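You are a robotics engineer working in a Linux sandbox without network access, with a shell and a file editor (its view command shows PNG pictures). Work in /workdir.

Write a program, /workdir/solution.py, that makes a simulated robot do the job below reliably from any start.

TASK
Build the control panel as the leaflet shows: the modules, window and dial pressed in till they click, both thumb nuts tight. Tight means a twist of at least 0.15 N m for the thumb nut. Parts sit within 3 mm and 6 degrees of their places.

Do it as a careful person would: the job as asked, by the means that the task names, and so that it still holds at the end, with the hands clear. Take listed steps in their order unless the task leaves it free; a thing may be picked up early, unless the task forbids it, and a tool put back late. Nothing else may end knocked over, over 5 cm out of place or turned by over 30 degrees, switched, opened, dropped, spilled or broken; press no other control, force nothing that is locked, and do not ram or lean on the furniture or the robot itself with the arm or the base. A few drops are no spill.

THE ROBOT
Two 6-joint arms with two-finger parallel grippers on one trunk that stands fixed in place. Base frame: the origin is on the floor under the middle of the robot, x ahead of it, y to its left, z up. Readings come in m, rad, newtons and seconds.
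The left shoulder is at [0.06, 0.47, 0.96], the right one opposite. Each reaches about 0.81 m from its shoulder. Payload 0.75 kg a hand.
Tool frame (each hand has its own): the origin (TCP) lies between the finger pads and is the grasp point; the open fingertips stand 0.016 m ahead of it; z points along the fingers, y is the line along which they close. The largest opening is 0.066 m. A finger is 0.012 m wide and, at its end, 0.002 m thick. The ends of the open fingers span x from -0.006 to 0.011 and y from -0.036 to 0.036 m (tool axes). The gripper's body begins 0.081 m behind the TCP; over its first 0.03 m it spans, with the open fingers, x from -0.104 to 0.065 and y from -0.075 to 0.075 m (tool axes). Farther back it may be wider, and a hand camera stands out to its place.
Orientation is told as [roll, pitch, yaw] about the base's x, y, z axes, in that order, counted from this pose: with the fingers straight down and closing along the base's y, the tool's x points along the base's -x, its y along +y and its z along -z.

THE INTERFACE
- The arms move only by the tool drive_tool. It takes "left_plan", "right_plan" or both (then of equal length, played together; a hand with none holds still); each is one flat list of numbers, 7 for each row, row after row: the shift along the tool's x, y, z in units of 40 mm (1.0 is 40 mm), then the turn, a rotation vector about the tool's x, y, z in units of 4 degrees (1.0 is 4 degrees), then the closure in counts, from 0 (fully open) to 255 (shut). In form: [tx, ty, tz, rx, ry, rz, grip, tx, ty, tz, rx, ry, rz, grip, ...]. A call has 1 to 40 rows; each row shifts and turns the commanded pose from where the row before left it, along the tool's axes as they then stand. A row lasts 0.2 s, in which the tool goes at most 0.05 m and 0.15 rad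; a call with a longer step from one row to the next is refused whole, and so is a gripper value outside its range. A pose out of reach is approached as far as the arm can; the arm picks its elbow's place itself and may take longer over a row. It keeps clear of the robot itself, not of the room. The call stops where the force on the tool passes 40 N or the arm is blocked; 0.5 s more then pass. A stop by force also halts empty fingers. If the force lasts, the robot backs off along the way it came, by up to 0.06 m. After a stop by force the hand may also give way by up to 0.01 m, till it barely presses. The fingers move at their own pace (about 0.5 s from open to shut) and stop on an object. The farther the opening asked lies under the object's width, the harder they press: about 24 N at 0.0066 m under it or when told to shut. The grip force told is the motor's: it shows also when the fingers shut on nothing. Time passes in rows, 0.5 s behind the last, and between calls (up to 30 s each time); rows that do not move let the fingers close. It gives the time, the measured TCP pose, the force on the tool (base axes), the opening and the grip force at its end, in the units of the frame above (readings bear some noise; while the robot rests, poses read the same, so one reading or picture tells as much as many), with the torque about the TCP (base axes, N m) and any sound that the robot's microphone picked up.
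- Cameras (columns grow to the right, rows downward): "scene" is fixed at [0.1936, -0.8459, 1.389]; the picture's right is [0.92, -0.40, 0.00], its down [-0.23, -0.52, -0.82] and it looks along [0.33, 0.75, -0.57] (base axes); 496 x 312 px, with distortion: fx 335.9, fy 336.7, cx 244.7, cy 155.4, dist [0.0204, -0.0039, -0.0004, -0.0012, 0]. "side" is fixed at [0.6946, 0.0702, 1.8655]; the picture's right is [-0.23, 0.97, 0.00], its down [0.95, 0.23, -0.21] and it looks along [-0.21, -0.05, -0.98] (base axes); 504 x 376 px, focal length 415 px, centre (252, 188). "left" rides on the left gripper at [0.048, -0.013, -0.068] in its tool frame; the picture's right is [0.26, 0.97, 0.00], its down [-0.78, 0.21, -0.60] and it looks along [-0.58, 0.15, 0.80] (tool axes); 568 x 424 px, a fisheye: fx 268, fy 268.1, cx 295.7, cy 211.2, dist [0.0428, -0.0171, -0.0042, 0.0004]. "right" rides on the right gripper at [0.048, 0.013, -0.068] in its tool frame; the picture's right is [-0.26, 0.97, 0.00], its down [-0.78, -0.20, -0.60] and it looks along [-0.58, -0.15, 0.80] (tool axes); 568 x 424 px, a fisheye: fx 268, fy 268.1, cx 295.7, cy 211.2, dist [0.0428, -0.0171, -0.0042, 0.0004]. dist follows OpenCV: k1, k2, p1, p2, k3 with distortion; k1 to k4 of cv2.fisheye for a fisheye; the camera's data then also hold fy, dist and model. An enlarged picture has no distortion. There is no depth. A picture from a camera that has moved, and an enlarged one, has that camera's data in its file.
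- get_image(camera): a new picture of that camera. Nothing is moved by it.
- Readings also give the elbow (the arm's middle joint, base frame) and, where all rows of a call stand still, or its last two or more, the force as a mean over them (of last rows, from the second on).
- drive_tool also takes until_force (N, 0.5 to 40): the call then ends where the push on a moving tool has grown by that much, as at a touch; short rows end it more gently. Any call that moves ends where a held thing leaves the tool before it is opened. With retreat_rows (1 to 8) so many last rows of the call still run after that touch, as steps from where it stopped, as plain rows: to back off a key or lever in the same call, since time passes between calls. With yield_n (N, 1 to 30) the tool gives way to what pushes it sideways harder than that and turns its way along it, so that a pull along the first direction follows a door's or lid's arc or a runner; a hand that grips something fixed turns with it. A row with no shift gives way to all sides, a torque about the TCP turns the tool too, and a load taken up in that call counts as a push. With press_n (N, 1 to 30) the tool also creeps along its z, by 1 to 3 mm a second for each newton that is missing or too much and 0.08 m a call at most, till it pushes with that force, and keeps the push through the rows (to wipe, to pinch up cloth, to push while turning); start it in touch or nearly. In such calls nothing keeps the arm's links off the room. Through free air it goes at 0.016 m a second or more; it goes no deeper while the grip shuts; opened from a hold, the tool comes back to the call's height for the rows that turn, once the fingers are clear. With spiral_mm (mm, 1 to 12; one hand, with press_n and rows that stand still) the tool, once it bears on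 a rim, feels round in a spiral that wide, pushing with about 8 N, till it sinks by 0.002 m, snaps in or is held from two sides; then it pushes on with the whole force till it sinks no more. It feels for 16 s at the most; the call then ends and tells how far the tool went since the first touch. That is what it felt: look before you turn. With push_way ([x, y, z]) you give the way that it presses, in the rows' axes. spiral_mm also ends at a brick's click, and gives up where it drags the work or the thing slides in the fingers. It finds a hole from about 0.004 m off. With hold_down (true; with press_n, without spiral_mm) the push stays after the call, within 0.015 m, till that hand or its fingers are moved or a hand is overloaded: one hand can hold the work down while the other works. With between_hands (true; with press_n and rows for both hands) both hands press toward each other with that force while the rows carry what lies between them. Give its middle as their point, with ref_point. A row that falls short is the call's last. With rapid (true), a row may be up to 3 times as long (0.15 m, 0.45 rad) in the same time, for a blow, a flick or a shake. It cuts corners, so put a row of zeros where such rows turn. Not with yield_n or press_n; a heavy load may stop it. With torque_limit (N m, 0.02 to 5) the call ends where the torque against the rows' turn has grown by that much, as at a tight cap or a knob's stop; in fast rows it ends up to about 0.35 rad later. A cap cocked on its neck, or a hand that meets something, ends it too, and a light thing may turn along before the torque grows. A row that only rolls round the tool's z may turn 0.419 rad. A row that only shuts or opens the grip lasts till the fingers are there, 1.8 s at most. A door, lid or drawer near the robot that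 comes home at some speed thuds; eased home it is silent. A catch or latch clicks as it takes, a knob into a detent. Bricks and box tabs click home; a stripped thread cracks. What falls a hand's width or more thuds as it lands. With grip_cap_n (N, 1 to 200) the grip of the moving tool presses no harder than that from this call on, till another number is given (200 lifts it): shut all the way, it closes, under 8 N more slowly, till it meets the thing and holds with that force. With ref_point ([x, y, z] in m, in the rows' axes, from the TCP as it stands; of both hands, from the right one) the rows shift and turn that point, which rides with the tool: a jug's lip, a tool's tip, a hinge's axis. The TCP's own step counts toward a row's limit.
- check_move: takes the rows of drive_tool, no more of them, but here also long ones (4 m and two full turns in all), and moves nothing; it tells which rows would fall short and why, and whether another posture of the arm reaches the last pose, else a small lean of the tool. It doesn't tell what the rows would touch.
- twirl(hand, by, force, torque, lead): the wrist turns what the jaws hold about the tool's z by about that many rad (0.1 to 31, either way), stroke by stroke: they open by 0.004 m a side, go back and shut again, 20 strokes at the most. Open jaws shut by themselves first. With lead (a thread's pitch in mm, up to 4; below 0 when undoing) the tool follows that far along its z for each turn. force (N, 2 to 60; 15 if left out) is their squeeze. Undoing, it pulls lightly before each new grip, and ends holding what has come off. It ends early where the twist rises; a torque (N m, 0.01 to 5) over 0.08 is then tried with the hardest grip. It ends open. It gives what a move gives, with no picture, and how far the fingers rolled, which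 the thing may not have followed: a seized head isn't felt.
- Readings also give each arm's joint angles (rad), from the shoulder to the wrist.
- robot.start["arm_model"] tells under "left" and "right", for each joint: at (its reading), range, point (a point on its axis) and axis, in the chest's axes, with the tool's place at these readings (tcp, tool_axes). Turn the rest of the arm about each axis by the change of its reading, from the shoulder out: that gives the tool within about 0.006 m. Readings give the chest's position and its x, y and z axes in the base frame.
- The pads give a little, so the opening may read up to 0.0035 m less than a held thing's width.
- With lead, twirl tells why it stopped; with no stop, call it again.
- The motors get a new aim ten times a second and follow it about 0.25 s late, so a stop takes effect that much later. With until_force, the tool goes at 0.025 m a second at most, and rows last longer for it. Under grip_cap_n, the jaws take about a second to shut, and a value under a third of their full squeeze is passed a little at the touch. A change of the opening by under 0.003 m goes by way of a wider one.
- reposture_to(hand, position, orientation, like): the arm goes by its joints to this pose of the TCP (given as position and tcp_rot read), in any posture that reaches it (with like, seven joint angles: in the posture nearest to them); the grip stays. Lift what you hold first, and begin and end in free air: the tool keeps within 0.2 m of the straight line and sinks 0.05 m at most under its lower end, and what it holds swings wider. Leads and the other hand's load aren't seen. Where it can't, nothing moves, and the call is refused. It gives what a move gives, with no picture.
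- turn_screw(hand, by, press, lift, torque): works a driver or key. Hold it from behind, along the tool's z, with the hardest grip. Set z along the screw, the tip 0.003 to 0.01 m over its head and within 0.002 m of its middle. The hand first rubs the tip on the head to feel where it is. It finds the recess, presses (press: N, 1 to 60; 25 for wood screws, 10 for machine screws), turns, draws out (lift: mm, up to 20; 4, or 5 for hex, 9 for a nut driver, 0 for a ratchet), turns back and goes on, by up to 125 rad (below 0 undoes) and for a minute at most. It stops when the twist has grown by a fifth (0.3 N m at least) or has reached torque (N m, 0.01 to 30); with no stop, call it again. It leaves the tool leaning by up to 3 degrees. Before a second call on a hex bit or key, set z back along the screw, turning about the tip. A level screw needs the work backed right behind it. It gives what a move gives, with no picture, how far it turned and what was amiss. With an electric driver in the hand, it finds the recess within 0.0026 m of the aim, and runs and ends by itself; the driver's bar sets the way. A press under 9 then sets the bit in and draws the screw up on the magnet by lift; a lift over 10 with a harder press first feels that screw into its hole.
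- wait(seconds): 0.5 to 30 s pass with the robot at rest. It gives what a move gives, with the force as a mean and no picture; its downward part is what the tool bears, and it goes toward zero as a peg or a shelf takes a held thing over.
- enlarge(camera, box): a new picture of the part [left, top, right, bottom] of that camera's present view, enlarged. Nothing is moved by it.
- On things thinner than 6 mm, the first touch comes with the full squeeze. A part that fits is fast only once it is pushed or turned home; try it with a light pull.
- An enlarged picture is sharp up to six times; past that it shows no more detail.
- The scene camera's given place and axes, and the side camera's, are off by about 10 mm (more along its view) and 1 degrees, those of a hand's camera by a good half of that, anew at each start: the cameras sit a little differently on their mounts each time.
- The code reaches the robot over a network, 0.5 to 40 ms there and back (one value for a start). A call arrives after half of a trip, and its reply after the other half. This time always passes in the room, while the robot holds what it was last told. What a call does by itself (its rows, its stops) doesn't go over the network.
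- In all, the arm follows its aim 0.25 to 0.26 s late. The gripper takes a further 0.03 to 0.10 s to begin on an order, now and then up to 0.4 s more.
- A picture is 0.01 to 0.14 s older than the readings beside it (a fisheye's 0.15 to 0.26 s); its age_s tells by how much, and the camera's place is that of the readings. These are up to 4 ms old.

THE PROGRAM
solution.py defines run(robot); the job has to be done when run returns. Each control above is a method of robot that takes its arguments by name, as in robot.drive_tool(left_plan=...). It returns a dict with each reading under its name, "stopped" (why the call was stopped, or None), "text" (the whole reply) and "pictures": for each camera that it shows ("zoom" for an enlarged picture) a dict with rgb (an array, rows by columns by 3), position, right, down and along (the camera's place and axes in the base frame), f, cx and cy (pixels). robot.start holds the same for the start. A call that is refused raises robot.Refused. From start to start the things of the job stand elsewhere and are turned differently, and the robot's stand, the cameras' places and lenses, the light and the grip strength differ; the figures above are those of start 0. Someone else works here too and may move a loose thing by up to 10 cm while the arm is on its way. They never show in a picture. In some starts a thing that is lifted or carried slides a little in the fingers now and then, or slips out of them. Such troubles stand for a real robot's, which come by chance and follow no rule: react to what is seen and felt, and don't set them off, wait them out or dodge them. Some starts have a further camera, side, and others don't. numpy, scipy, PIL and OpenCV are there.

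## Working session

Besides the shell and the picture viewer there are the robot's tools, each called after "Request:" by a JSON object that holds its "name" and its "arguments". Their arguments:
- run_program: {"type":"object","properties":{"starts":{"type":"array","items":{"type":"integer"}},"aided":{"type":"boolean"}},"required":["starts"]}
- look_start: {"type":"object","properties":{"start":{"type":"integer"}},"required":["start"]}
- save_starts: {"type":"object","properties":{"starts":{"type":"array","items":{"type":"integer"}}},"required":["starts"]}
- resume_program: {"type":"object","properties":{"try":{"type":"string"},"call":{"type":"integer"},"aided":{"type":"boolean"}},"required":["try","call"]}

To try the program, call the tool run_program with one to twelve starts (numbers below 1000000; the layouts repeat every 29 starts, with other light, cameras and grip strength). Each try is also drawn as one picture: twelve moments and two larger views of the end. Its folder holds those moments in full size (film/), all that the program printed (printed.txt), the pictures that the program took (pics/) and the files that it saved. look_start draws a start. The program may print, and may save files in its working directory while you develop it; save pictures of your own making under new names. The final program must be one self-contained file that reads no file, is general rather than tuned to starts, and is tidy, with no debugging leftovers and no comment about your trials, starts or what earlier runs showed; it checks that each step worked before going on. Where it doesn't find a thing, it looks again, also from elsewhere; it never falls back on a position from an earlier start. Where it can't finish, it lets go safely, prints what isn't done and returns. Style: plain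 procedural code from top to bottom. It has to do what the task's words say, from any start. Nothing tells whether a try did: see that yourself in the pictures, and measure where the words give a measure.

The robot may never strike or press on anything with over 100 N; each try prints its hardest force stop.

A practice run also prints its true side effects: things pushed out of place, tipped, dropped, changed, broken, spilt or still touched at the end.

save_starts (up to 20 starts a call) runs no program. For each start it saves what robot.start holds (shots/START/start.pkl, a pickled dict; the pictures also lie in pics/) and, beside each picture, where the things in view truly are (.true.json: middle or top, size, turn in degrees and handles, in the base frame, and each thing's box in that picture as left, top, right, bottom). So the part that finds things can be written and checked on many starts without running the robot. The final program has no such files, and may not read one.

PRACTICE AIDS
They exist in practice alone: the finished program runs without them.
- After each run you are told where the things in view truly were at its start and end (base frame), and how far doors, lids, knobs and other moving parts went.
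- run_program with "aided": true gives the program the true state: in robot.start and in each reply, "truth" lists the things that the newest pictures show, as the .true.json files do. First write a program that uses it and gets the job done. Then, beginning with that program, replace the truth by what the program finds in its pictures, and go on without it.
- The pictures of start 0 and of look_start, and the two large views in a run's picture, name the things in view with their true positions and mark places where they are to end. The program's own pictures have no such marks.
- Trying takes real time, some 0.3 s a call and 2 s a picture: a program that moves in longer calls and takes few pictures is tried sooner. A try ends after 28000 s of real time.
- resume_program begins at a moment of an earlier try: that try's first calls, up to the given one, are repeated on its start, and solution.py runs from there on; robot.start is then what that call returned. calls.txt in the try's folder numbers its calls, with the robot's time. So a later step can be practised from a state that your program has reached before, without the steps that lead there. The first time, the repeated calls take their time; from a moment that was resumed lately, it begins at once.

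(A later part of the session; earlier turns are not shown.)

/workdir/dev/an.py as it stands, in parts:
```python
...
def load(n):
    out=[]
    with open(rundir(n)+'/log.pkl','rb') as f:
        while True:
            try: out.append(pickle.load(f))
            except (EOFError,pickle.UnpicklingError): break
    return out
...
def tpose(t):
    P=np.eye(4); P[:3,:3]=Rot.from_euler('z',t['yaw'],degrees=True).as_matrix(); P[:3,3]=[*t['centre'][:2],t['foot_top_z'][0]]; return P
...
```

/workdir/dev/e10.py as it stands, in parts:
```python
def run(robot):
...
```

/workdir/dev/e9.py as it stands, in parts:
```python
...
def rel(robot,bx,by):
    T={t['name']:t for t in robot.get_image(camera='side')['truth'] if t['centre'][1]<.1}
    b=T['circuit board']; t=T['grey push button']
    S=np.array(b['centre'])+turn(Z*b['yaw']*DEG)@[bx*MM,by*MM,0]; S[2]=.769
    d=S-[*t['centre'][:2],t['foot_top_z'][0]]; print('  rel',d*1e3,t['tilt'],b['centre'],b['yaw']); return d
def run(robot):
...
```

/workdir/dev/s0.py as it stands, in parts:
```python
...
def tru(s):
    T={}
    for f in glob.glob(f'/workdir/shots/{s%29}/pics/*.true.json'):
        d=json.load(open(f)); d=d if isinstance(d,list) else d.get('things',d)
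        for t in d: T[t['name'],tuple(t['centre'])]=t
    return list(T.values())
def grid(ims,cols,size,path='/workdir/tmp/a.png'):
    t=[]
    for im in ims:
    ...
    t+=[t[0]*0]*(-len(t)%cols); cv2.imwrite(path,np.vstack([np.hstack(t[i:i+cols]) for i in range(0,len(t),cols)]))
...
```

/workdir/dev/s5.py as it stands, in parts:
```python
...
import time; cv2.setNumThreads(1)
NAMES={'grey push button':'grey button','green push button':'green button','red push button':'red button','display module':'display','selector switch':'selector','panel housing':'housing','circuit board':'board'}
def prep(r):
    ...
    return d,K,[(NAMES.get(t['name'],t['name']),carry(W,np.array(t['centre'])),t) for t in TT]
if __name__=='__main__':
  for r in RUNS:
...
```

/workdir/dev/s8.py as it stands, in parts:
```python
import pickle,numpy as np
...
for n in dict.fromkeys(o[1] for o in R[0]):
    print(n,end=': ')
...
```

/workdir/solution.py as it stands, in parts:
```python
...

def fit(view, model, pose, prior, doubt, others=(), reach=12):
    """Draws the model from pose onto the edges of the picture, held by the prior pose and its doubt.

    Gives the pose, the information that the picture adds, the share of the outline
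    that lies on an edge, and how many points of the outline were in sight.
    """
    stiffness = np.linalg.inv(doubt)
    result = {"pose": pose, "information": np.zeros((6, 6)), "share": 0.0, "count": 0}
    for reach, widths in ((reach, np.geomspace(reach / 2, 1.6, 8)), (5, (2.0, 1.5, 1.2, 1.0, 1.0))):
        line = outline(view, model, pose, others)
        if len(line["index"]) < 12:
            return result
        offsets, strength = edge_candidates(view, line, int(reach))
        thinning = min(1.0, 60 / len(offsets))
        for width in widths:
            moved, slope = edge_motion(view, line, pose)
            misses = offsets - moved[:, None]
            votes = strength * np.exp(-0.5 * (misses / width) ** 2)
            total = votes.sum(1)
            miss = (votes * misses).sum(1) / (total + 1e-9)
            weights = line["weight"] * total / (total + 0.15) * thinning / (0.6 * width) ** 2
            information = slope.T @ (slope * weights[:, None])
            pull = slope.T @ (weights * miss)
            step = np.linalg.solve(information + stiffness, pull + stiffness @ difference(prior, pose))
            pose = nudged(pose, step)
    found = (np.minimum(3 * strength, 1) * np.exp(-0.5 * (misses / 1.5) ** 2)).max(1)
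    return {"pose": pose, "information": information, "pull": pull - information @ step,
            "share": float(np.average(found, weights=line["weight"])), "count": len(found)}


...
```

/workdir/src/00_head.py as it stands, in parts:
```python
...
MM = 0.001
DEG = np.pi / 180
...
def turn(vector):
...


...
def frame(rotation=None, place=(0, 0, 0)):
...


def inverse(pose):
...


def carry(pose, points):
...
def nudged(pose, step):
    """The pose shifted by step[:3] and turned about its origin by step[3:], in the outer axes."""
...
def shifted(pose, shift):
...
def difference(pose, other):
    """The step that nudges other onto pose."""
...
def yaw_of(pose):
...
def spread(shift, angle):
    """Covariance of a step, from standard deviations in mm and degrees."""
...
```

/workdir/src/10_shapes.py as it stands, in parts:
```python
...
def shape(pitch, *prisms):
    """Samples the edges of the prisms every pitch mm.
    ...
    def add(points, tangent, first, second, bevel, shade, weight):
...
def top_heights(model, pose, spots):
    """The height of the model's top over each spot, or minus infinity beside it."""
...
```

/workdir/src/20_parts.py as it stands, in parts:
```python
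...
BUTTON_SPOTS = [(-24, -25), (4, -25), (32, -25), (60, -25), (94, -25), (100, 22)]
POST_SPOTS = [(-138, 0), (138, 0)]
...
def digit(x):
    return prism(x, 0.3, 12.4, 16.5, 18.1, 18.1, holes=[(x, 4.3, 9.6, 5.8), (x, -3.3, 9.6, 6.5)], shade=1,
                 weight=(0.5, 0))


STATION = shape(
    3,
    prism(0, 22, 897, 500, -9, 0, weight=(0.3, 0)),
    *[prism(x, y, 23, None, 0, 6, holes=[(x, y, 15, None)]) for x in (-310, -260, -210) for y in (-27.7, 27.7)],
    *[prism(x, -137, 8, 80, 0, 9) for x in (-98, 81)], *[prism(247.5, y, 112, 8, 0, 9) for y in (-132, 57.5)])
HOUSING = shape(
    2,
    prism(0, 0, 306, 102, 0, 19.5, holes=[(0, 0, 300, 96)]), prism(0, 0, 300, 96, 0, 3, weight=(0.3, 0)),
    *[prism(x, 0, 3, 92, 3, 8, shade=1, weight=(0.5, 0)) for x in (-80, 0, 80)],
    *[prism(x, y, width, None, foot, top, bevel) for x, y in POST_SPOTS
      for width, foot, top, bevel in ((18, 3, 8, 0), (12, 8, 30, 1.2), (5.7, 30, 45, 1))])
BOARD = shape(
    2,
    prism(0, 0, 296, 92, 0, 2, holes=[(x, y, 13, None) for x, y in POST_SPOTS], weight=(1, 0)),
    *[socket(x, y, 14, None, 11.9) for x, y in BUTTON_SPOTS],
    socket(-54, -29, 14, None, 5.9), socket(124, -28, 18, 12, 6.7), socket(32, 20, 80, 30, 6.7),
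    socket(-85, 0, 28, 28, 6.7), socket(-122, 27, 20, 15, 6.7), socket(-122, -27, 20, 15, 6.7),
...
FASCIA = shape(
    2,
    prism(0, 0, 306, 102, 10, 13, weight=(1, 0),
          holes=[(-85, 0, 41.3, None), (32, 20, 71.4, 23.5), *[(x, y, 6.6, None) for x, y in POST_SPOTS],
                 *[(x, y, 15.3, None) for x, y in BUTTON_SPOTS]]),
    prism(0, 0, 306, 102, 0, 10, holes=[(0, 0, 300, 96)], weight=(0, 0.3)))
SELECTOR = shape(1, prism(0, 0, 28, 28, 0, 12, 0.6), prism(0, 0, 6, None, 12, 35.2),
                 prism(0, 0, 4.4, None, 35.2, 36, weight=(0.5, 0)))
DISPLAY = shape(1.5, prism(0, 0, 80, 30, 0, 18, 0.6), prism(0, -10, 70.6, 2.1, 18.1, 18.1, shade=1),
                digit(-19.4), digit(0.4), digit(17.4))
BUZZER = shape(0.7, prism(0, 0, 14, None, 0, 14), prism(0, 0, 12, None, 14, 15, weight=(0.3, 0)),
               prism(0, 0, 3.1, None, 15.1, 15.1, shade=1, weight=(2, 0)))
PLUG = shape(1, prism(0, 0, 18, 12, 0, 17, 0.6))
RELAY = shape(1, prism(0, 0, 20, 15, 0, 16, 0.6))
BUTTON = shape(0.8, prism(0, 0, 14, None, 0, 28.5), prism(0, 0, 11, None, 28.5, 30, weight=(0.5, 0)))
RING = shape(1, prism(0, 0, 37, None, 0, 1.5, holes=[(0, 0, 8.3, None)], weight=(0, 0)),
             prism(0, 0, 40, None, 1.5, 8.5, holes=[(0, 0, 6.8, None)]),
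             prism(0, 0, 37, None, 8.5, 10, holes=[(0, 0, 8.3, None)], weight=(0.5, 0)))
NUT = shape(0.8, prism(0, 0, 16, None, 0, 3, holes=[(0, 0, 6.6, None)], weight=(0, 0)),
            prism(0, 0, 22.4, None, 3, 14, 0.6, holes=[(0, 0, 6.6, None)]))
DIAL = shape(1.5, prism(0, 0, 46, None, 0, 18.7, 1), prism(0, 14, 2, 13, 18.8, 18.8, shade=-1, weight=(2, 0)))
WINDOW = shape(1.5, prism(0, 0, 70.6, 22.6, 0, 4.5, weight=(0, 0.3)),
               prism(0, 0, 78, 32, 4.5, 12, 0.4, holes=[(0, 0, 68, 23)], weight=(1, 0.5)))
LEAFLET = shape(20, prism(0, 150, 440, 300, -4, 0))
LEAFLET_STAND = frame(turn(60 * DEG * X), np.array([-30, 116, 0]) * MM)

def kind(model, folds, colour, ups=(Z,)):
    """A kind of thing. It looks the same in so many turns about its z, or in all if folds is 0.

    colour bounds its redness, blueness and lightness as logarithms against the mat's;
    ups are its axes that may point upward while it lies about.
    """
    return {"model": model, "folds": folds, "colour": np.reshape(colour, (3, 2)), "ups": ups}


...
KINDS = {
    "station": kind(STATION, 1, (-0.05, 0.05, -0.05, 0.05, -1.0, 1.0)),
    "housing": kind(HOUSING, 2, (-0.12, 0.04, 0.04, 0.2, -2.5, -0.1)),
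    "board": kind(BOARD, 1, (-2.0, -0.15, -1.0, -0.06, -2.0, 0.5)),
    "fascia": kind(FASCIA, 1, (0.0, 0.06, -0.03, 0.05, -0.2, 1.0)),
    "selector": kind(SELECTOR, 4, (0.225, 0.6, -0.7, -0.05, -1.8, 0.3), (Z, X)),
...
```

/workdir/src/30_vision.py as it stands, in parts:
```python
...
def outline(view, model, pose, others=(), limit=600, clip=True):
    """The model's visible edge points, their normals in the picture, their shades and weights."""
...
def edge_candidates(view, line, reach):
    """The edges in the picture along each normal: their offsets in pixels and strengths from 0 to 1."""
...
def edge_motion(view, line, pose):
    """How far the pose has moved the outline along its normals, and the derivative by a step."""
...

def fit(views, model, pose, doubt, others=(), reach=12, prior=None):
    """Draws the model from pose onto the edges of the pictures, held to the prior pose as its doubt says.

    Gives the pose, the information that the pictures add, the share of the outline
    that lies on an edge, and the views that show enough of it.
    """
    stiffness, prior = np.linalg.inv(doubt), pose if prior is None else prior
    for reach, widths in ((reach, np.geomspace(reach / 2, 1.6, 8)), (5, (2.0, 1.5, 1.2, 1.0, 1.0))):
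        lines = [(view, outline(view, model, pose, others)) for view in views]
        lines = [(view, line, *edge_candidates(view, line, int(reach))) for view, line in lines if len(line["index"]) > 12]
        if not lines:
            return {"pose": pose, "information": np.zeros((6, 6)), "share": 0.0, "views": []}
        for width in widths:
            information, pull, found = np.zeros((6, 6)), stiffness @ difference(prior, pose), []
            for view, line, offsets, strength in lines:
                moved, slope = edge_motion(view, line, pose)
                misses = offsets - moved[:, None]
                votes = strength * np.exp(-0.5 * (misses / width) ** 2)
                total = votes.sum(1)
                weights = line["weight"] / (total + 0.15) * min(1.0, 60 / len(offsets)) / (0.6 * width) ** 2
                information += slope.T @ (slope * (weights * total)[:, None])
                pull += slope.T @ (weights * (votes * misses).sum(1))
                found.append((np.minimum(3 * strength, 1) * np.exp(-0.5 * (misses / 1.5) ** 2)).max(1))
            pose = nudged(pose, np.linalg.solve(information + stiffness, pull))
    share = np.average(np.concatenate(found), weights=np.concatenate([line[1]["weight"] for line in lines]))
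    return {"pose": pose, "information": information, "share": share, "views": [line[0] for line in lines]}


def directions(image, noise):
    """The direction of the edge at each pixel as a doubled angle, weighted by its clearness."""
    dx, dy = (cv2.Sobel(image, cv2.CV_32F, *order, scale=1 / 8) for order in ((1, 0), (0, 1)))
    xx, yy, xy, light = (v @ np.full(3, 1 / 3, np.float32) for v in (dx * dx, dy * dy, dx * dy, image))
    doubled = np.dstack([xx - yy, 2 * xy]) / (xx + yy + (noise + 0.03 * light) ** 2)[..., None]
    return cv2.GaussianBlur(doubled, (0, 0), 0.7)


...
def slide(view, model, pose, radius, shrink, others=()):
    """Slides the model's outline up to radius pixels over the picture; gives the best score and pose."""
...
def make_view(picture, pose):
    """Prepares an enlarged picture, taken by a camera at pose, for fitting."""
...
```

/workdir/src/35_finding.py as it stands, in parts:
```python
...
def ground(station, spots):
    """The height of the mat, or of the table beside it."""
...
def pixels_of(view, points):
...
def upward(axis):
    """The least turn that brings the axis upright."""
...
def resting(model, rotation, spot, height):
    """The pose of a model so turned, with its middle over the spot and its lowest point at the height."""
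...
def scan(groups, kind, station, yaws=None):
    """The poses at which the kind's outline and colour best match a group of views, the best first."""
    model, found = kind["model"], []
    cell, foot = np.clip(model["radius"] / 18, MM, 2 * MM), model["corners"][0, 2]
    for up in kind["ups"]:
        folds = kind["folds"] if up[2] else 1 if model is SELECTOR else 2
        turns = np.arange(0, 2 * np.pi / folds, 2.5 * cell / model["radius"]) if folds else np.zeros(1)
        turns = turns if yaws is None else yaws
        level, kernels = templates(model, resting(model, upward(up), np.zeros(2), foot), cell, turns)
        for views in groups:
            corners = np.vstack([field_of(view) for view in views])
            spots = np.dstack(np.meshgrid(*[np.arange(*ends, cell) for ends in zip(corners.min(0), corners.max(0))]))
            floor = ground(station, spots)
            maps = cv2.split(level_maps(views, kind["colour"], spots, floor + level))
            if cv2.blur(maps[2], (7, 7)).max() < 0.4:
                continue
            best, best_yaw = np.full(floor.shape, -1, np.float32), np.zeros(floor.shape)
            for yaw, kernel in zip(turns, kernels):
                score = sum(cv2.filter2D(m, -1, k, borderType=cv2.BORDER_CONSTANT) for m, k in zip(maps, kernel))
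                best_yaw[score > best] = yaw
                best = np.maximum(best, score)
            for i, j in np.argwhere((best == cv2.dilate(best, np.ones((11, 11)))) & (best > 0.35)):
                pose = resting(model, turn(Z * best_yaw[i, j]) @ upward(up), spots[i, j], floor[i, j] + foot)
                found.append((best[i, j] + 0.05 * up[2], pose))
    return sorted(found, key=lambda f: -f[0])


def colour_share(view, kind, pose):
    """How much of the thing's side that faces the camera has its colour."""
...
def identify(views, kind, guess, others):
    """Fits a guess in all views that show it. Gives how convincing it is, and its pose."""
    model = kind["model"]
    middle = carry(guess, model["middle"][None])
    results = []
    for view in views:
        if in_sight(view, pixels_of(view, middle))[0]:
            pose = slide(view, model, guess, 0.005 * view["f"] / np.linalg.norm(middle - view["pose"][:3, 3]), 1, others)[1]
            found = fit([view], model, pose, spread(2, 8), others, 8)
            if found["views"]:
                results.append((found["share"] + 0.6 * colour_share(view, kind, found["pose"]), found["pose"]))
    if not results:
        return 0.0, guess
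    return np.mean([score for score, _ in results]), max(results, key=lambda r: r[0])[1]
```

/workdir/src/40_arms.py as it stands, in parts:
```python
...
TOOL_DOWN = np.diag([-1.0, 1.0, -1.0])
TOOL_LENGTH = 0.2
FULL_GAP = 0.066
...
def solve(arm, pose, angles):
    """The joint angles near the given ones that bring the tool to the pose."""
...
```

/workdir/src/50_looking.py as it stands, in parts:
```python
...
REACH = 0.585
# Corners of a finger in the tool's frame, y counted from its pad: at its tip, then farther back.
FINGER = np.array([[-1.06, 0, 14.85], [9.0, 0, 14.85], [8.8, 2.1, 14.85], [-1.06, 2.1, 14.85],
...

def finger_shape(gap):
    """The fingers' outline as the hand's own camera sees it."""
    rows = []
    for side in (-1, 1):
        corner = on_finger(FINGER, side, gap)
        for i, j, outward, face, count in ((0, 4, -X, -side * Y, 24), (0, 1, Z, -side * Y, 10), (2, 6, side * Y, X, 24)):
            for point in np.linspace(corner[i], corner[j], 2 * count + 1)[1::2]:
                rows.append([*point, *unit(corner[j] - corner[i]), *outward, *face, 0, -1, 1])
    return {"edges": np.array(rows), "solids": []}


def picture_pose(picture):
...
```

View /workdir/tmp/a.png

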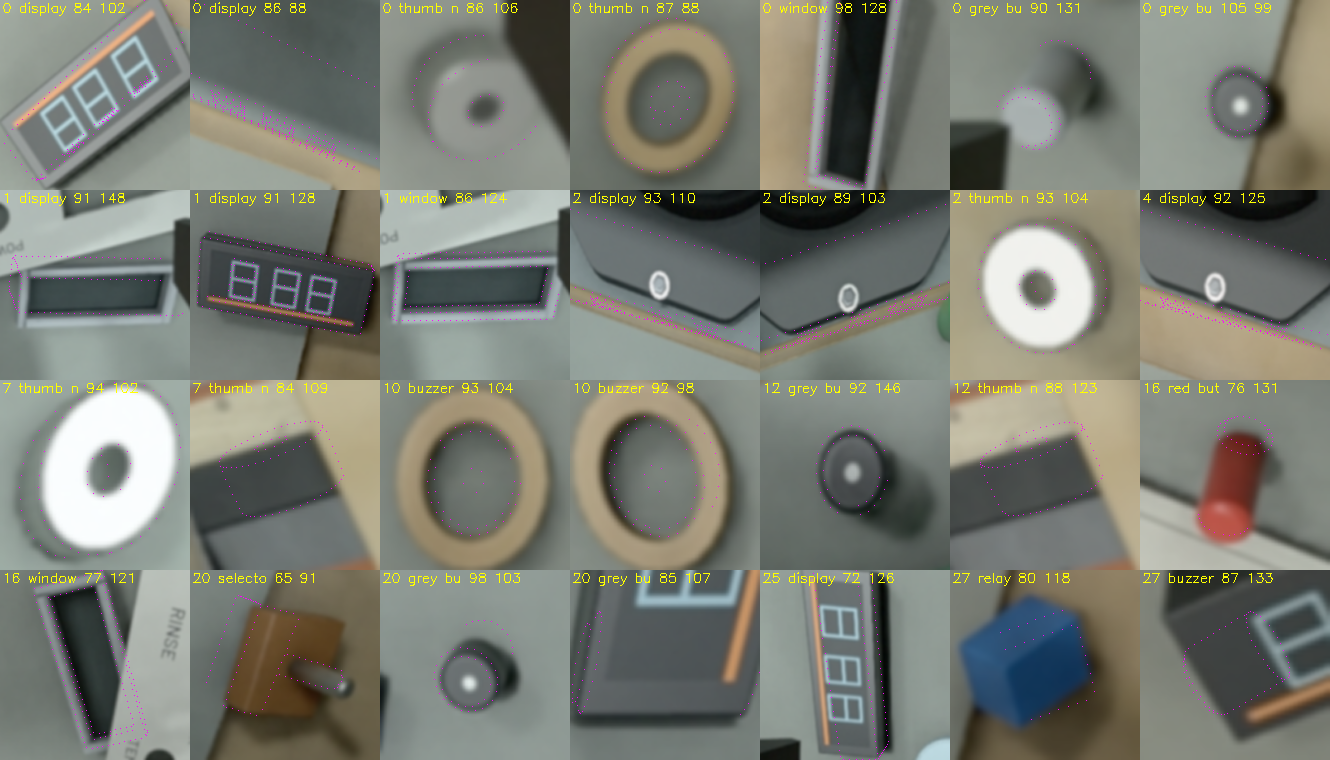

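```bash
cd /workdir
python3 - <<'E'
import pickle,numpy as np
d=pickle.load(open('shots/0/start.pkl','rb')); print(np.degrees(d['arm_model']['left']['range']).round().tolist()); print([k for k in d])
import sys; sys.path.insert(0,'dev')
from an import *
for n in (11,12,13):
    try:
        L=load(n); s=set()
        for name,kw,r,t in L:
            s|={k for k in r if not k.startswith(('left','right'))}
            if r.get('stopped'): s.add('STOP '+r['stopped'][:100])
        print(n,s)
    except Exception as e: print(e)
E
cd dev; cat > s11.py <<'E'
from s5 import *
ims=[]
for s in (0,7):
    d=pickle.load(open(f'/workdir/shots/{s}/start.pkl','rb')); p=d['pictures']['scene']; v=make_view(p,picture_pose(p)); K=tpose([t for t in tru(s) if t['name']=='panel housing'][0])
    im=cv2.resize(p['rgb'][...,::-1],None,fx=1.5,fy=1.5)
    for m,P in ((LEAFLET,K@LEAFLET_STAND),(HOUSING,K),(STATION,K)):
        for u in pixels_of(v,carry(P,m['edges'][:,:3]))[::1 if m is LEAFLET else 9]: cv2.circle(im,tuple((u*1.5).astype(int).tolist()),1 if m is LEAFLET else 0,(255,0,255))
    ims.append(im)
grid(ims,2,(744,468))
E
python3 s11.py
```

```text
[[-175.0, 175.0], [-104.0, 70.0], [0.0, 0.0], [2.0, 178.0], [-175.0, 175.0], [-105.0, 126.0], [-175.0, 175.0]]
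['stopped', 'text', 'time', 'left_position', 'left_tcp_rot', 'left_ft_force', 'left_torque', 'left_finger_gap', 'left_grip_force', 'left_joint angles', 'left_elbow', 'right_position', 'right_tcp_rot', 'right_ft_force', 'right_torque', 'right_finger_gap', 'right_grip_force', 'right_joint angles', 'right_elbow', 'chest position', 'chest axes', 'pictures', 'arm_model']
11 {'taken', 'arm_model', '2.41 times; it has an f, cx and cy of its own', 'text', 'time', 'chest axes', 'chest position', 'the right tool went since the first touch', 'stopped', 'pictures', 'truth'}
12 {'stopped in row 4 (right hand)', 'pictures', 'stopped', 'arm_model', 'STOP stopped in row 4 (right hand): the force on the tool passed its limit at 40 N (the readings are from', 'stops so far', 'text', 'time', 'chest axes', 'chest position'}
13 {'taken', 'arm_model', 'text', 'time', 'chest axes', 'chest position', 'STOP stopped in row 3 (right hand): it sank and bears again, or is held from two sides; the commanded pos', 'the right tool went since the first touch', 'stopped', 'pictures', 'stopped in row 3 (right hand)', 'truth'}
```

View /workdir/tmp/a.png

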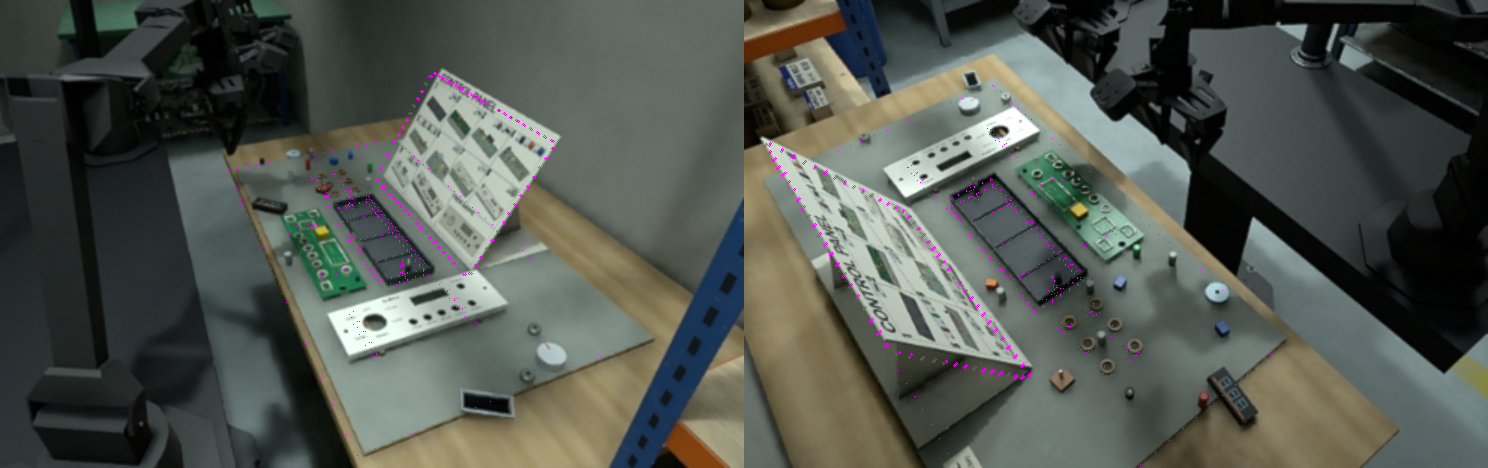

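```bash
cd /workdir && python3 - <<'E'
s=open('src/20_parts.py').read()
s=s.replace("18.1, 18.1","17.95, 17.95").replace("15.1, 15.1","14.97, 14.97").replace("18.8, 18.8","18.65, 18.65")
s=s[:s.index("def kind(")]+'''def kind(model, folds, colour, pinches=(), ups=(Z,), reversible=False):
    """A kind of thing. It looks the same in so many turns about its z, or in all if folds is 0.

    colour bounds its redness, blueness and lightness, as logarithms against the mat's.
    A pinch is a place to grip it: middle, closing axis (None where it is round), width, drawback.
    ups are the axes that may point upward while it lies about. A reversible thing has no top or bottom.
    """
    alike = [turn(Z * yaw) @ flip for yaw in np.linspace(0, 2 * np.pi, folds or 24, endpoint=False)
             for flip in [np.eye(3), turn(np.pi * X)][:1 + reversible]]
    return {"model": model, "folds": folds, "colour": np.reshape(colour, (3, 2)), "pinches": pinches, "ups": ups,
            "reversible": reversible, "alike": np.array([frame(rotation) for rotation in alike])}


def box_pinches(width, depth, height):
    return [((0, 0, height), X, width, 0), ((0, 0, height), Y, depth, 0)]


PALE_GREY = (-0.04, 0.04, 0.035, 0.12, -1.0, 1.2)
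BUTTON_PINCHES = [((0, 0, 20), None, 14, 0)]
KINDS = {
    "station": kind(STATION, 1, (-0.2, 0.2, -0.2, 0.2, -1.0, 1.0)),
    "housing": kind(HOUSING, 2, (-0.12, 0.04, 0.04, 0.2, -2.5, 0.0),
                    [((x, y, 38.5), None, 6, 0) for x, y in POST_SPOTS]),
    "circuit board": kind(BOARD, 1, (-2.0, -0.15, -1.0, -0.06, -2.0, 0.5),
                          [((x, -25, 7.5), None, 19.7, abs(x) / 60) for x in (-24, 4, 32)]),
    "fascia": kind(FASCIA, 1, (0.0, 0.06, -0.03, 0.05, -0.2, 1.2),
                   [((x, y, 10), Y, width, drawback + x / 40)
                    for x in (13, 30) for y, width, drawback in ((41.4, 19.3, 0), (-21.4, 59.3, 1))]),
    "selector switch": kind(SELECTOR, 4, (0.225, 0.6, -0.7, -0.05, -1.8, 0.4),
                            box_pinches(28, 28, 7.5) + [((0, 0, 20), None, 6, 1)], (Z, X)),
    "display": kind(DISPLAY, 1, (-0.25, 0.04, 0.04, 0.25, -3.5, 0.1),
                    [((x, 0, 11), Y, 30, abs(x) / 25) for x in (-20, 0, 20)], (Z, Y)),
    "buzzer": kind(BUZZER, 0, (-0.14, 0.07, -0.01, 0.15, -3.5, -0.1), [((0, 0, 9), None, 14, 0)], (Z, X)),
    "coding plug": kind(PLUG, 2, (0.35, 0.85, -2.0, -0.17, -1.8, 0.7), box_pinches(18, 12, 9.5), (Z, X, Y), True),
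    "relay": kind(RELAY, 2, (-2.0, -0.04, 0.22, 1.2, -2.0, 0.7), box_pinches(20, 15, 9), (Z, X, Y), True),
    "grey button": kind(BUTTON, 0, PALE_GREY, BUTTON_PINCHES, (Z, X)),
    "green button": kind(BUTTON, 0, (-2.0, -0.3, -1.2, -0.18, -1.5, 0.8), BUTTON_PINCHES, (Z, X)),
    "red button": kind(BUTTON, 0, (0.35, 2.0, -0.28, 0.15, -2.5, 0.5), BUTTON_PINCHES, (Z, X)),
    "light ring": kind(RING, 0, (-0.16, -0.04, 0.05, 0.16, -0.7, 1.2), [((0, 0, 5.5), None, 40, 0)], (Z,), True),
    "thumb nut": kind(NUT, 0, (0.0, 0.14, -0.05, 0.11, -1.5, 1.2), [((0, 0, 7), None, 22.4, 0)], (Z, X)),
    "dial": kind(DIAL, 0, PALE_GREY, [((0, 0, 9), None, 46, 0)]),
    "window": kind(WINDOW, 2, (-0.25, 0.06, -0.08, 0.2, -3.5, -0.6),
                   [((x, 0, 8.5), Y, 32, abs(x) / 25) for x in (-20, 0, 20)]),
}

# The leaflet's steps: the part, and its seat in the housing's frame in mm.
STEPS = [
    ("circuit board", (0, 0, 8)),
    ("selector switch", (-85, 0, 10)), ("display", (32, 20, 10)),
    ("buzzer", (-54, -29, 10)), ("coding plug", (124, -28, 10)), ("relay", (-122, 27, 10)), ("relay", (-122, -27, 10)),
    *[(colour + " button", (x, y, 10)) for colour, (x, y) in zip(["grey"] * 4 + ["green", "red"], BUTTON_SPOTS)],
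    ("light ring", (-85, 0, 22)),
    ("fascia", (0, 0, 20)),
    *[("thumb nut", (x, y, 33)) for x, y in POST_SPOTS],
    ("dial", (-85, 0, 34)), ("window", (32, 20, 28.5)),
]
'''
open('src/20_parts.py','w').write(s)

s=open('src/30_vision.py').read()
a=s.index("def fit("); b=s.index("def directions(")
s=s[:a]+'''def fit(view, model, pose, doubt, others=(), reach=12):
    """Draws the model onto the edges of the picture, held to the given pose as its doubt says.

    Gives the pose, the information that the picture adds, and the share of the outline that lies on an edge.
    """
    stiffness, prior = np.linalg.inv(doubt), pose
    for reach, widths in ((reach, np.geomspace(reach / 2, 1.6, 8)), (5, (2.0, 1.5, 1.2, 1.0, 1.0))):
        line = outline(view, model, pose, others)
        if len(line["points"]) < 16:
            return {"pose": pose, "information": np.zeros((6, 6)), "share": 0.0}
        offsets, strength = edge_candidates(view, line, int(reach))
        for width in widths:
            moved, slope = edge_motion(view, line, pose)
            misses = offsets - moved[:, None]
            votes = strength * np.exp(-0.5 * (misses / width) ** 2)
            total = votes.sum(1)
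            weights = line["weight"] / (total + 0.15) * min(1.0, 60 / len(total)) / (0.6 * width) ** 2
            information = slope.T @ (slope * (weights * total)[:, None])
            pull = slope.T @ (weights * (votes * misses).sum(1)) + stiffness @ difference(prior, pose)
            pose = nudged(pose, np.linalg.solve(information + stiffness, pull))
    found = (np.minimum(3 * strength, 1) * np.exp(-0.5 * (misses / 1.5) ** 2)).max(1)
    return {"pose": pose, "information": information, "share": np.average(found, weights=line["weight"])}


'''+s[b:]
s=s.replace("fit([view],","fit(view,")
open('src/30_vision.py','w').write(s)
s=open('src/35_finding.py').read().replace("fit([view],","fit(view,")
s=s.replace('''kind["colour"], spots, floor + level))''','''kind["colour"], spots, cv2.blur(floor, (31, 31)) + level))''')
s+='''

def orientations(kind, step):
    """The ways in which a thing can lie, with its tilt in steps of so many degrees."""
    folds = kind["folds"]
    for tilt in np.arange(0, 181 - 90 * kind["reversible"], step) * DEG:
        on_end = abs(np.sin(tilt)) < 0.01
        sides = [0] if on_end or not folds else np.arange(0, 359 / folds, step / np.sin(tilt)) * DEG
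        yaws = np.arange(0, 359 / (folds or 359) if on_end else 359, 6 if kind["model"]["radius"] > 0.03 else 10) * DEG
        for side in sides:
            for yaw in yaws:
                yield turn(Z * yaw) @ turn(-Y * tilt) @ turn(-Z * side)


def reoriented(model, pose, rotation):
    """The pose with another rotation and the same middle."""
    return frame(rotation, carry(pose, model["middle"]) - rotation @ model["middle"])


def recognise(view, kind, guesses, shift, others=()):
    """The best of the guesses, each free to be shift mm off. Gives how convincing it is, and its pose."""
    model = kind["model"]
    scale = view["f"] / np.linalg.norm(carry(guesses[0], model["middle"]) - view["pose"][:3, 3])
    shrink = int(np.clip(min(model["radius"], 0.025) * scale / 18, 2, 8))
    slid = sorted((slide(view, model, guess, shift * MM * scale, shrink, others) for guess in guesses),
                  key=lambda s: -s[0] - 0.02 * s[1][2, 2])
    results = []
    for _, pose in slid[:10]:
        found = fit(view, model, pose, spread(4, 8), others, 3 * shrink + 4)
        found = fit(view, model, found["pose"], spread(2, 4), others, 8)
        colour = min(1.0, 0.5 + 2.5 * colour_share(view, kind, found["pose"]))
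        results.append((found["share"] * colour, found["pose"]))
    return max(results, key=lambda r: r[0] + 0.02 * r[1][2, 2])
'''
open('src/35_finding.py','w').write(s)
E
cat > src/45_planning.py <<'E'


# ---------------------------------------------------------------- room to move

CELL = 1.5 * MM
MAP_CORNER = np.array([0.1, -0.9])
MAP_SPOTS = MAP_CORNER + CELL * np.moveaxis(np.mgrid[:600, :1200], 0, -1)
PAD = np.array([3, 0, 12.5]) * MM
# Corners of a finger in the tool's frame, y counted from its pad: at its tip, then farther back.
FINGER = np.array([[-1.06, 0, 14.85], [9.0, 0, 14.85], [8.8, 2.1, 14.85], [-1.06, 2.1, 14.85],
                   [-13.5, 3.4, -20], [16, 3.4, -20], [15.7, 17.6, -20], [-13.5, 17.6, -20]]) * MM
KNUCKLE = np.array([[-13.5, 3.4, -20], [16, 3.4, -20], [19, 14, -26], [19, 45, -26], [27, 45, -42],
                    [27, 12, -42], [-26, 7, -55], [22, 7, -55], [-20, 45, -55]]) * MM
PALM = np.array([(x, y, z) for x, z in ((-104, -81), (-110, -111), (-40, -81), (65, -81), (75, -111))
                 for y in (-75, -45, -15, 15, 45, 75)] + [(60, -15, -62), (60, 15, -62)]) * MM


def on_finger(points, side, gap):
    return (points + gap / 2 * Y) * [1, side, 1]


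def hand_points(gap):
    """Points on the outside of the hand, in the tool's frame."""
    rings = np.array([FINGER[:4] + part * (FINGER[4:] - FINGER[:4]) for part in (0, 0.1, 0.22, 0.4, 0.65, 1, 1.5)])
    finger = np.vstack([*rings, *(rings + np.roll(rings, 1, axis=1)) / 2])
    return np.vstack([on_finger(finger, -1, gap), on_finger(finger, 1, gap), PALM])


def cells(points):
    index = np.round((points[..., :2] - MAP_CORNER) / CELL).astype(int).clip(0, np.array(MAP_SPOTS.shape[:2]) - 1)
    return index[..., 0], index[..., 1]


def stamp(heights, model, pose):
    """Raises a map of heights by a model."""
    rows, columns = cells(carry(pose, model["corners"]))
    box = np.s_[rows.min():rows.max() + 1, columns.min():columns.max() + 1]
    tops = top_heights(model, pose, MAP_SPOTS[box].reshape(-1, 2))
    heights[box] = np.maximum(heights[box], tops.reshape(heights[box].shape))


def height_map(bench, without=()):
    """The heights of the bench and of all that is known to lie on it, apart from the given things."""
    heights = bench["fixtures"].copy()
    for thing in bench["things"]:
        if thing["pose"] is not None and not any(thing is other for other in without):
            stamp(heights, thing["model"], thing["pose"])
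    return heights


def widened(heights, margin):
    size = 2 * round(margin * MM / CELL) + 1
    return cv2.dilate(heights, cv2.getStructuringElement(cv2.MORPH_ELLIPSE, (size, size)))


def danger_zones(heights):
    """Maps to keep above, each with the cost of a millimetre below it."""
    return [(heights, 2.0), (widened(heights, 3), 0.35), (widened(heights, 7.5), 0.08)]


def crowding(zones, tool, gap):
    """The cost of the hand's nearness to other things."""
    points = carry(tool, hand_points(gap))
    points[-len(PALM):, 2] -= 5 * MM
    index = cells(points)
    return sum(cost * np.clip((heights[index] - points[:, 2]).max() / MM, 0, 6 + 10 * cost) for heights, cost in zones)


# ---------------------------------------------------------------- planning grips and stopovers

ARM_LENGTH = 0.606
STOPOVER_COST = 2.5
HOPELESS = 1e3


def strain(arm, tools, shifts=np.zeros(3)):
    """The cost of holding the tool at each of these poses, moved by the shifts."""
    side, along = tools[..., :3, 0], tools[..., :3, 2]
    wrist = tools[..., :3, 3] - TOOL_LENGTH * along - arm["shoulder"] + shifts
    span = np.hypot(wrist[..., 0], wrist[..., 1])
    length = np.hypot(span, wrist[..., 2])
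    slope = np.arctan2(wrist[..., 2], span) - np.arccos(np.minimum(length / ARM_LENGTH, 1))
    forearm = wrist * (np.cos(slope) / span)[..., None]
    forearm[..., 2] = np.sin(slope)
    bend = np.arccos((forearm * along).sum(-1).clip(-1, 1)) / DEG
    roll = np.abs(np.arctan2((forearm * tools[..., :3, 1]).sum(-1), -(forearm * side).sum(-1))) / DEG
    lean = np.arccos((-along[..., 2]).clip(-1, 1)) / DEG
    excess = (length - 0.574) / 0.012, (0.26 - span) / 0.03, (35 - bend) / 10, (bend - 105) / 7, (roll - 135) / 10
    return (lean / 25) ** 2 + (roll / 220) ** 2 + sum(np.maximum(e, 0) ** 4 for e in excess)


def grips_of(thing):
    """All ways to grip a thing: the tool's poses in its frame, and the widths and drawbacks."""
    tools, details = [], []
    for middle, axis, width, drawback in thing["pinches"]:
        yaws = np.arange(0, 360, 15) if axis is None else 90 * axis[0] + np.array([0, 180])
        for yaw in yaws:
            for pitch in np.arange(-180, 180, 10 if axis is None else 5):
                rotation = turn(Z * yaw * DEG) @ turn(Y * pitch * DEG) @ TOOL_DOWN
                tools.append(frame(rotation, np.array(middle) * MM - rotation @ PAD))
                details.append((width * MM, drawback))
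    return np.array(tools), *np.transpose(details)


def stopovers(bench, thing, heights):
    """Where the thing could be put down: for each of some poses, the shifts that give room, and their costs."""
    model, station = thing["model"], bench["station"]
    large = model["radius"] > 0.1
    x, y = np.mgrid[-0.4:0.41:0.03, -0.2:0.09:0.03].reshape(2, -1)
    spots = np.vstack([carry(station, np.c_[x, y, 0 * x]), thing["origin"][:3, 3]])
    floor = bench["fixtures"] if large else ground(station, MAP_SPOTS)
    free = (heights < floor + MM) & (heights < station[2, 3] + 0.012) & (large | (floor > station[2, 3] - MM))
    room = cv2.distanceTransform(free.astype(np.uint8), cv2.DIST_L2, 3) * CELL
    upright = thing["origin"][2, 2] > 0.7
    result = []
    for up in [Z] if upright else [Z, X, -X, Y, -Y][:5 if thing["folds"] == 1 else 4 if thing["folds"] else 2]:
        for yaw in np.arange(0, 1 if up[2] and not thing["folds"] else 360, 15) * DEG + yaw_of(thing["origin"]):
            pose = resting(model, turn(Z * yaw) @ upward(up), np.zeros(2), 0)
            low, high = model["corners"][[0, -1]]
            body = np.stack(np.meshgrid(*map(np.linspace, low, high, (model["size"] / 0.009).astype(int) + 2)), -1)
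            index = cells(spots[:, None] + carry(pose, body.reshape(-1, 3)))
            margins = room[index].min(1)
            shifts = np.c_[spots[:, :2], floor[index].max(1)]
            costs = ((0.008 if large else 0.016) / (margins + 1e-4)) ** 2
            costs += 3 * (floor[index] < station[2, 3] - MM).mean(1) + 2 * (model["size"] @ np.abs(up) > 0.04)
            if (costs < 4).any():
                result.append((pose, shifts[costs < 4], costs[costs < 4]))
    return result


def opening(width, play):
    return min(width + 2 * play * MM, FULL_GAP)


def seating_costs(arm, thing, goals, grips, widths, zones):
    """For each grip the cost of bringing the thing to the handiest of the goals, and which one that is."""
    tools = goals[:, None] @ grips
    costs = 1.5 * strain(arm, tools)
    if thing["name"] == "thumb nut":
        costs += 300 * (1 + tools[..., 2, 2])
    for i, j in np.argwhere(costs < 15):
        costs[i, j] += crowding(zones, shifted(tools[i, j], 2.5 * MM * Z), opening(widths[j], 2))
    return np.where(costs < 15, costs, HOPELESS).min(0), costs.argmin(0)


def plan_route(bench, thing, goals):
    """The cheapest way to get the thing to a goal, by way of stopovers where one grip can't do it.

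    Gives the first grip, and the stopovers with what it costs to go on from each.
    """
    arms, heights = bench["arms"], height_map(bench, [thing])
    zones = danger_zones(heights)
    grips, widths, drawbacks = grips_of(thing)
    some_goals = goals if len(goals) < 24 else goals[:1]
    onward = np.array([seating_costs(arm, thing, some_goals, grips, widths, zones)[0] for arm in arms]) + drawbacks
    stops = []
    for pose, shifts, costs in stopovers(bench, thing, heights):
        tools = pose @ grips
        usable = np.flatnonzero((tools[:, 2, :3] @ PALM.T).min(1) + tools[:, 2, 3] > 3 * MM)
        holding = np.array([strain(arm, tools[usable], shifts[:, None]) for arm in arms])
        stops.append({"pose": pose, "shifts": shifts, "costs": costs, "usable": usable, "holding": holding})
    for _ in range(4):
        for stop in stops:
            usable, holding = stop["usable"], stop["holding"]
            stop["onward"] = (holding + onward[:, None, usable]).min((0, 2)) + stop["costs"] + STOPOVER_COST
            through = (holding + stop["onward"][:, None]).min(1) + drawbacks[usable]
            onward[:, usable] = np.minimum(onward[:, usable], through)
    return best_grip(bench, thing, onward, zones), stops


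def best_grip(bench, thing, onward, zones):
    """The cheapest grip on the thing as it lies. Where need be the hand is canted, and the thing gives way."""
    grips, widths, _ = grips_of(thing)
    cants = np.arange(-30, 31, 7.5)
    canting = np.array([frame(turn(X * cant * DEG), PAD - turn(X * cant * DEG) @ PAD) for cant in cants])
    tools = thing["pose"] @ grips[:, None] @ canting
    costs = np.array([strain(arm, tools) for arm in bench["arms"]]) + onward[..., None] + np.abs(cants) / 5
    best = {"cost": HOPELESS}
    for k, i, j in np.transpose(np.unravel_index(np.argsort(costs, axis=None)[:1500], costs.shape)):
        if costs[k, i, j] > best["cost"]:
            break
        failures = sum(np.exp(-np.sum((tools[i, j, :3, :3] - tried) ** 2) / 0.3) for tried in thing["failed"])
        for play, drawback in ((8, 0), (4.5, 0.5)):
            gap = opening(widths[i], play)
            for rise in (0, 2):
                tool = shifted(tools[i, j], rise * MM * Z)
                cost = costs[k, i, j] + 2 * failures + drawback + rise / 3 + crowding(zones, tool, gap)
                if cost < best["cost"]:
                    best = {"cost": cost, "arm": bench["arms"][k], "reach": inverse(thing["pose"]) @ tool,
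                            "grip": grips[i], "width": widths[i], "gap": gap}
    return best


def best_stopover(bench, hold, stops):
    """The cheapest stopover for the thing in the hand: its cost and the thing's pose there."""
    thing, options = hold["thing"], []
    for stop in stops:
        poses = stop["pose"] @ thing["alike"][::1 + thing["reversible"]]
        costs = strain(hold["arm"], poses @ hold["grip"], stop["shifts"][:, None]) + stop["onward"][:, None]
        options += [(costs[i, j], shifted(poses[j], stop["shifts"][i])) for i, j in enumerate(costs.argmin(1))]
    zones, gap = danger_zones(height_map(bench, [thing])), opening(hold["width"], 5)
    options = [(cost + crowding(zones, pose @ hold["grip"], gap), pose)
               for cost, pose in sorted(options, key=lambda o: o[0])[:300]]
    return min(options, key=lambda o: o[0], default=(HOPELESS, thing["origin"]))
E
python3 - <<'E'
s=open('/workdir/src/50_looking.py').read()
a=s.index("# Corners of a finger"); b=s.index("def finger_shape")
s=s[:a]+"\n\n"+s[b:]
open('/workdir/src/50_looking.py','w').write(s)
E
cd dev; cat > p1.py <<'E'
from s5 import *
from multiprocessing import Pool
def mk(s):
    TT=tru(s); H=tpose([t for t in TT if t['name']=='panel housing'][0]); K=H
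    if s==1: K=frame(turn(-Z*np.pi/2),[.557,-.035,.749])
    if s==21: K=frame(turn(-Z*np.pi/2),H[:3,3]+[-.033,.009,0])
    F=ground(K,MAP_SPOTS).astype(np.float32); stamp(F,STATION,K); stamp(F,LEAFLET,K@LEAFLET_STAND)
    th=[]
    for t in TT:
        n=t['name'].replace('push ','').replace(' module','').replace('panel ',''); P=tpose(t)
        if t['tilt']>60: P=resting(KINDS[n]['model'],turn(Z*t['yaw']*DEG)@upward(X if n=='buzzer' else Y),np.array(t['centre']),t['foot_top_z'][0])
        elif t['tilt']>2: P[2,3]+=.007
        th.append(dict(KINDS[n],name=n,pose=P,origin=P,failed=[],done=False))
    return dict(arms=[dict(name=n,shoulder=np.array([.06,y,.96])) for n,y in (('R',-.47),('L',.47))],station=K,fixtures=F,things=th),H
def one(a):
    s,fw=a; b,H=mk(s); out=[]; t0=time.time()
    for n,seat in STEPS[:15]:
        t=[t for t in b['things'] if t['name']==n and not t['done']][0]; goal=H@frame(None,np.array(seat)*MM); goals=goal@t['alike']; txt=n.split()[0][:3]+':'
        for leg in range(5):
            t['origin']=t['pose']; g,stops=plan_route(b,t,goals)
            if g['cost']>=HOPELESS: txt+='NONE'; break
            g['thing']=t; ln=lambda T:round(np.arccos(-T[2,2])/DEG)
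            c,i=seating_costs(g['arm'],t,goals,g['grip'][None],[g['width']],danger_zones(height_map(b,[t]))); c2,Q=best_stopover(b,g,stops)
            cant=round(np.linalg.norm(difference(g['reach'],g['grip'])[3:])/DEG)
            txt+=('%.0f'%g['cost'] if leg==0 else '')+'%s%d%s>'%(g['arm']['name'],ln(t['pose']@g['reach']),'c%d'%cant if cant else '')
            if c[0]<=c2: txt+='%d'%ln(goals[i[0]]@g['grip']); break
            txt+='%d,'%ln(Q@g['grip']); t['pose']=Q
        if n in('circuit board','display','fascia') or 'NONE' in txt or c[0]>4 or leg>1: out.append(txt)
        else: out.append('+'*leg or '.')
        t['pose']=goal; t['done']=True
        if n=='circuit board':
            H=shifted(H,-fw*b['station'][:3,1])
            for q in b['things']:
                if q['name'] in('housing',n): q['pose']=shifted(q['pose'],-fw*b['station'][:3,1])
    return '%d (%.2f %.2f) %s %ds'%(s,*H[:2,3],' '.join(out),time.time()-t0)
if __name__=='__main__':
    with Pool(2) as p:
        for r in p.imap(one,[(s,.04) for s in range(29)]): print(r,flush=True)
E
timeout 575 python3 p1.py
```

```text
/workdir/dev/p1.py:22: RuntimeWarning: invalid value encountered in arccos
  g['thing']=t; ln=lambda T:round(np.arccos(-T[2,2])/DEG)
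multiprocessing.pool.RemoteTraceback: 
"""
Traceback (most recent call last):
  File "/workdir/dev/p1.py", line 25, in one
    txt+=('%.0f'%g['cost'] if leg==0 else '')+'%s%d%s>'%(g['arm']['name'],ln(t['pose']@g['reach']),'c%d'%cant if cant else '')
                                                                          ~~^^^^^^^^^^^^^^^^^^^^^^
  File "/workdir/dev/p1.py", line 22, in <lambda>
    g['thing']=t; ln=lambda T:round(np.arccos(-T[2,2])/DEG)
                              ~~~~~^^^^^^^^^^^^^^^^^^^^^^^^
ValueError: cannot convert float NaN to integer
"""

The above exception was the direct cause of the following exception:

Traceback (most recent call last):
  File "/workdir/dev/p1.py", line 38, in <module>
    for r in p.imap(one,[(s,.04) for s in range(29)]): print(r,flush=True)
             ~~~~~~^^^^^^^^^^^^^^^^^^^^^^^^^^^^^^^^^^
ValueError: cannot convert float NaN to integer
```

```bash
cd /workdir/dev; sed -i 's/np.arccos(-T\[2,2\])/np.arccos(min(1,-T[2,2]))/' p1.py; python3 - <<'E' | cut -c1-220
from p1 import *
import cProfile,pstats
cProfile.run('print(one((0,.04)))','/tmp/p'); pstats.Stats('/tmp/p').sort_stats('cumtime').print_stats(14)
E
```

```text
0 (0.52 -0.04) cir:2R20>20 . dis:6L0>0,R15>15 . + . . . + + . + + . fas:3R10>10 9s
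Tue Dec 22 17:12:39 2026    /tmp/p

         2129796 function calls (2129778 primitive calls) in 9.583 seconds

   Ordered by: cumulative time
   List reduced from 289 to 14 due to restriction <14>

   ncalls  tottime  percall  cumtime  percall filename:lineno(function)
        1    0.000    0.000    9.583    9.583 {built-in method builtins.exec}
        1    0.000    0.000    9.583    9.583 <string>:1(<module>)
        1    0.004    0.004    9.583    9.583 /workdir/dev/p1.py:15(one)
       21    0.089    0.004    5.935    0.283 /workdir/src/45_planning.py:146(plan_route)
      947    0.016    0.000    3.734    0.004 /workdir/src/45_planning.py:34(stamp)
      947    0.009    0.000    3.651    0.004 /workdir/src/10_shapes.py:115(top_heights)
      947    0.481    0.001    3.544    0.004 /workdir/src/10_shapes.py:92(first_hit)
       63    0.004    0.000    3.542    0.056 /workdir/src/45_planning.py:42(height_map)
     4944    0.847    0.000    3.028    0.001 /workdir/src/10_shapes.py:79(crossing)
    52233    2.692    0.000    2.692    0.000 {method 'reduce' of 'numpy.ufunc' objects}
       21    0.046    0.002    2.106    0.100 /workdir/src/45_planning.py:194(best_stopover)
      999    0.712    0.001    1.520    0.002 /workdir/src/45_planning.py:76(strain)
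       21    0.684    0.033    1.486    0.071 /workdir/src/45_planning.py:105(stopovers)
    12915    0.007    0.000    1.423    0.000 {method 'sum' of 'numpy.ndarray' objects}
```

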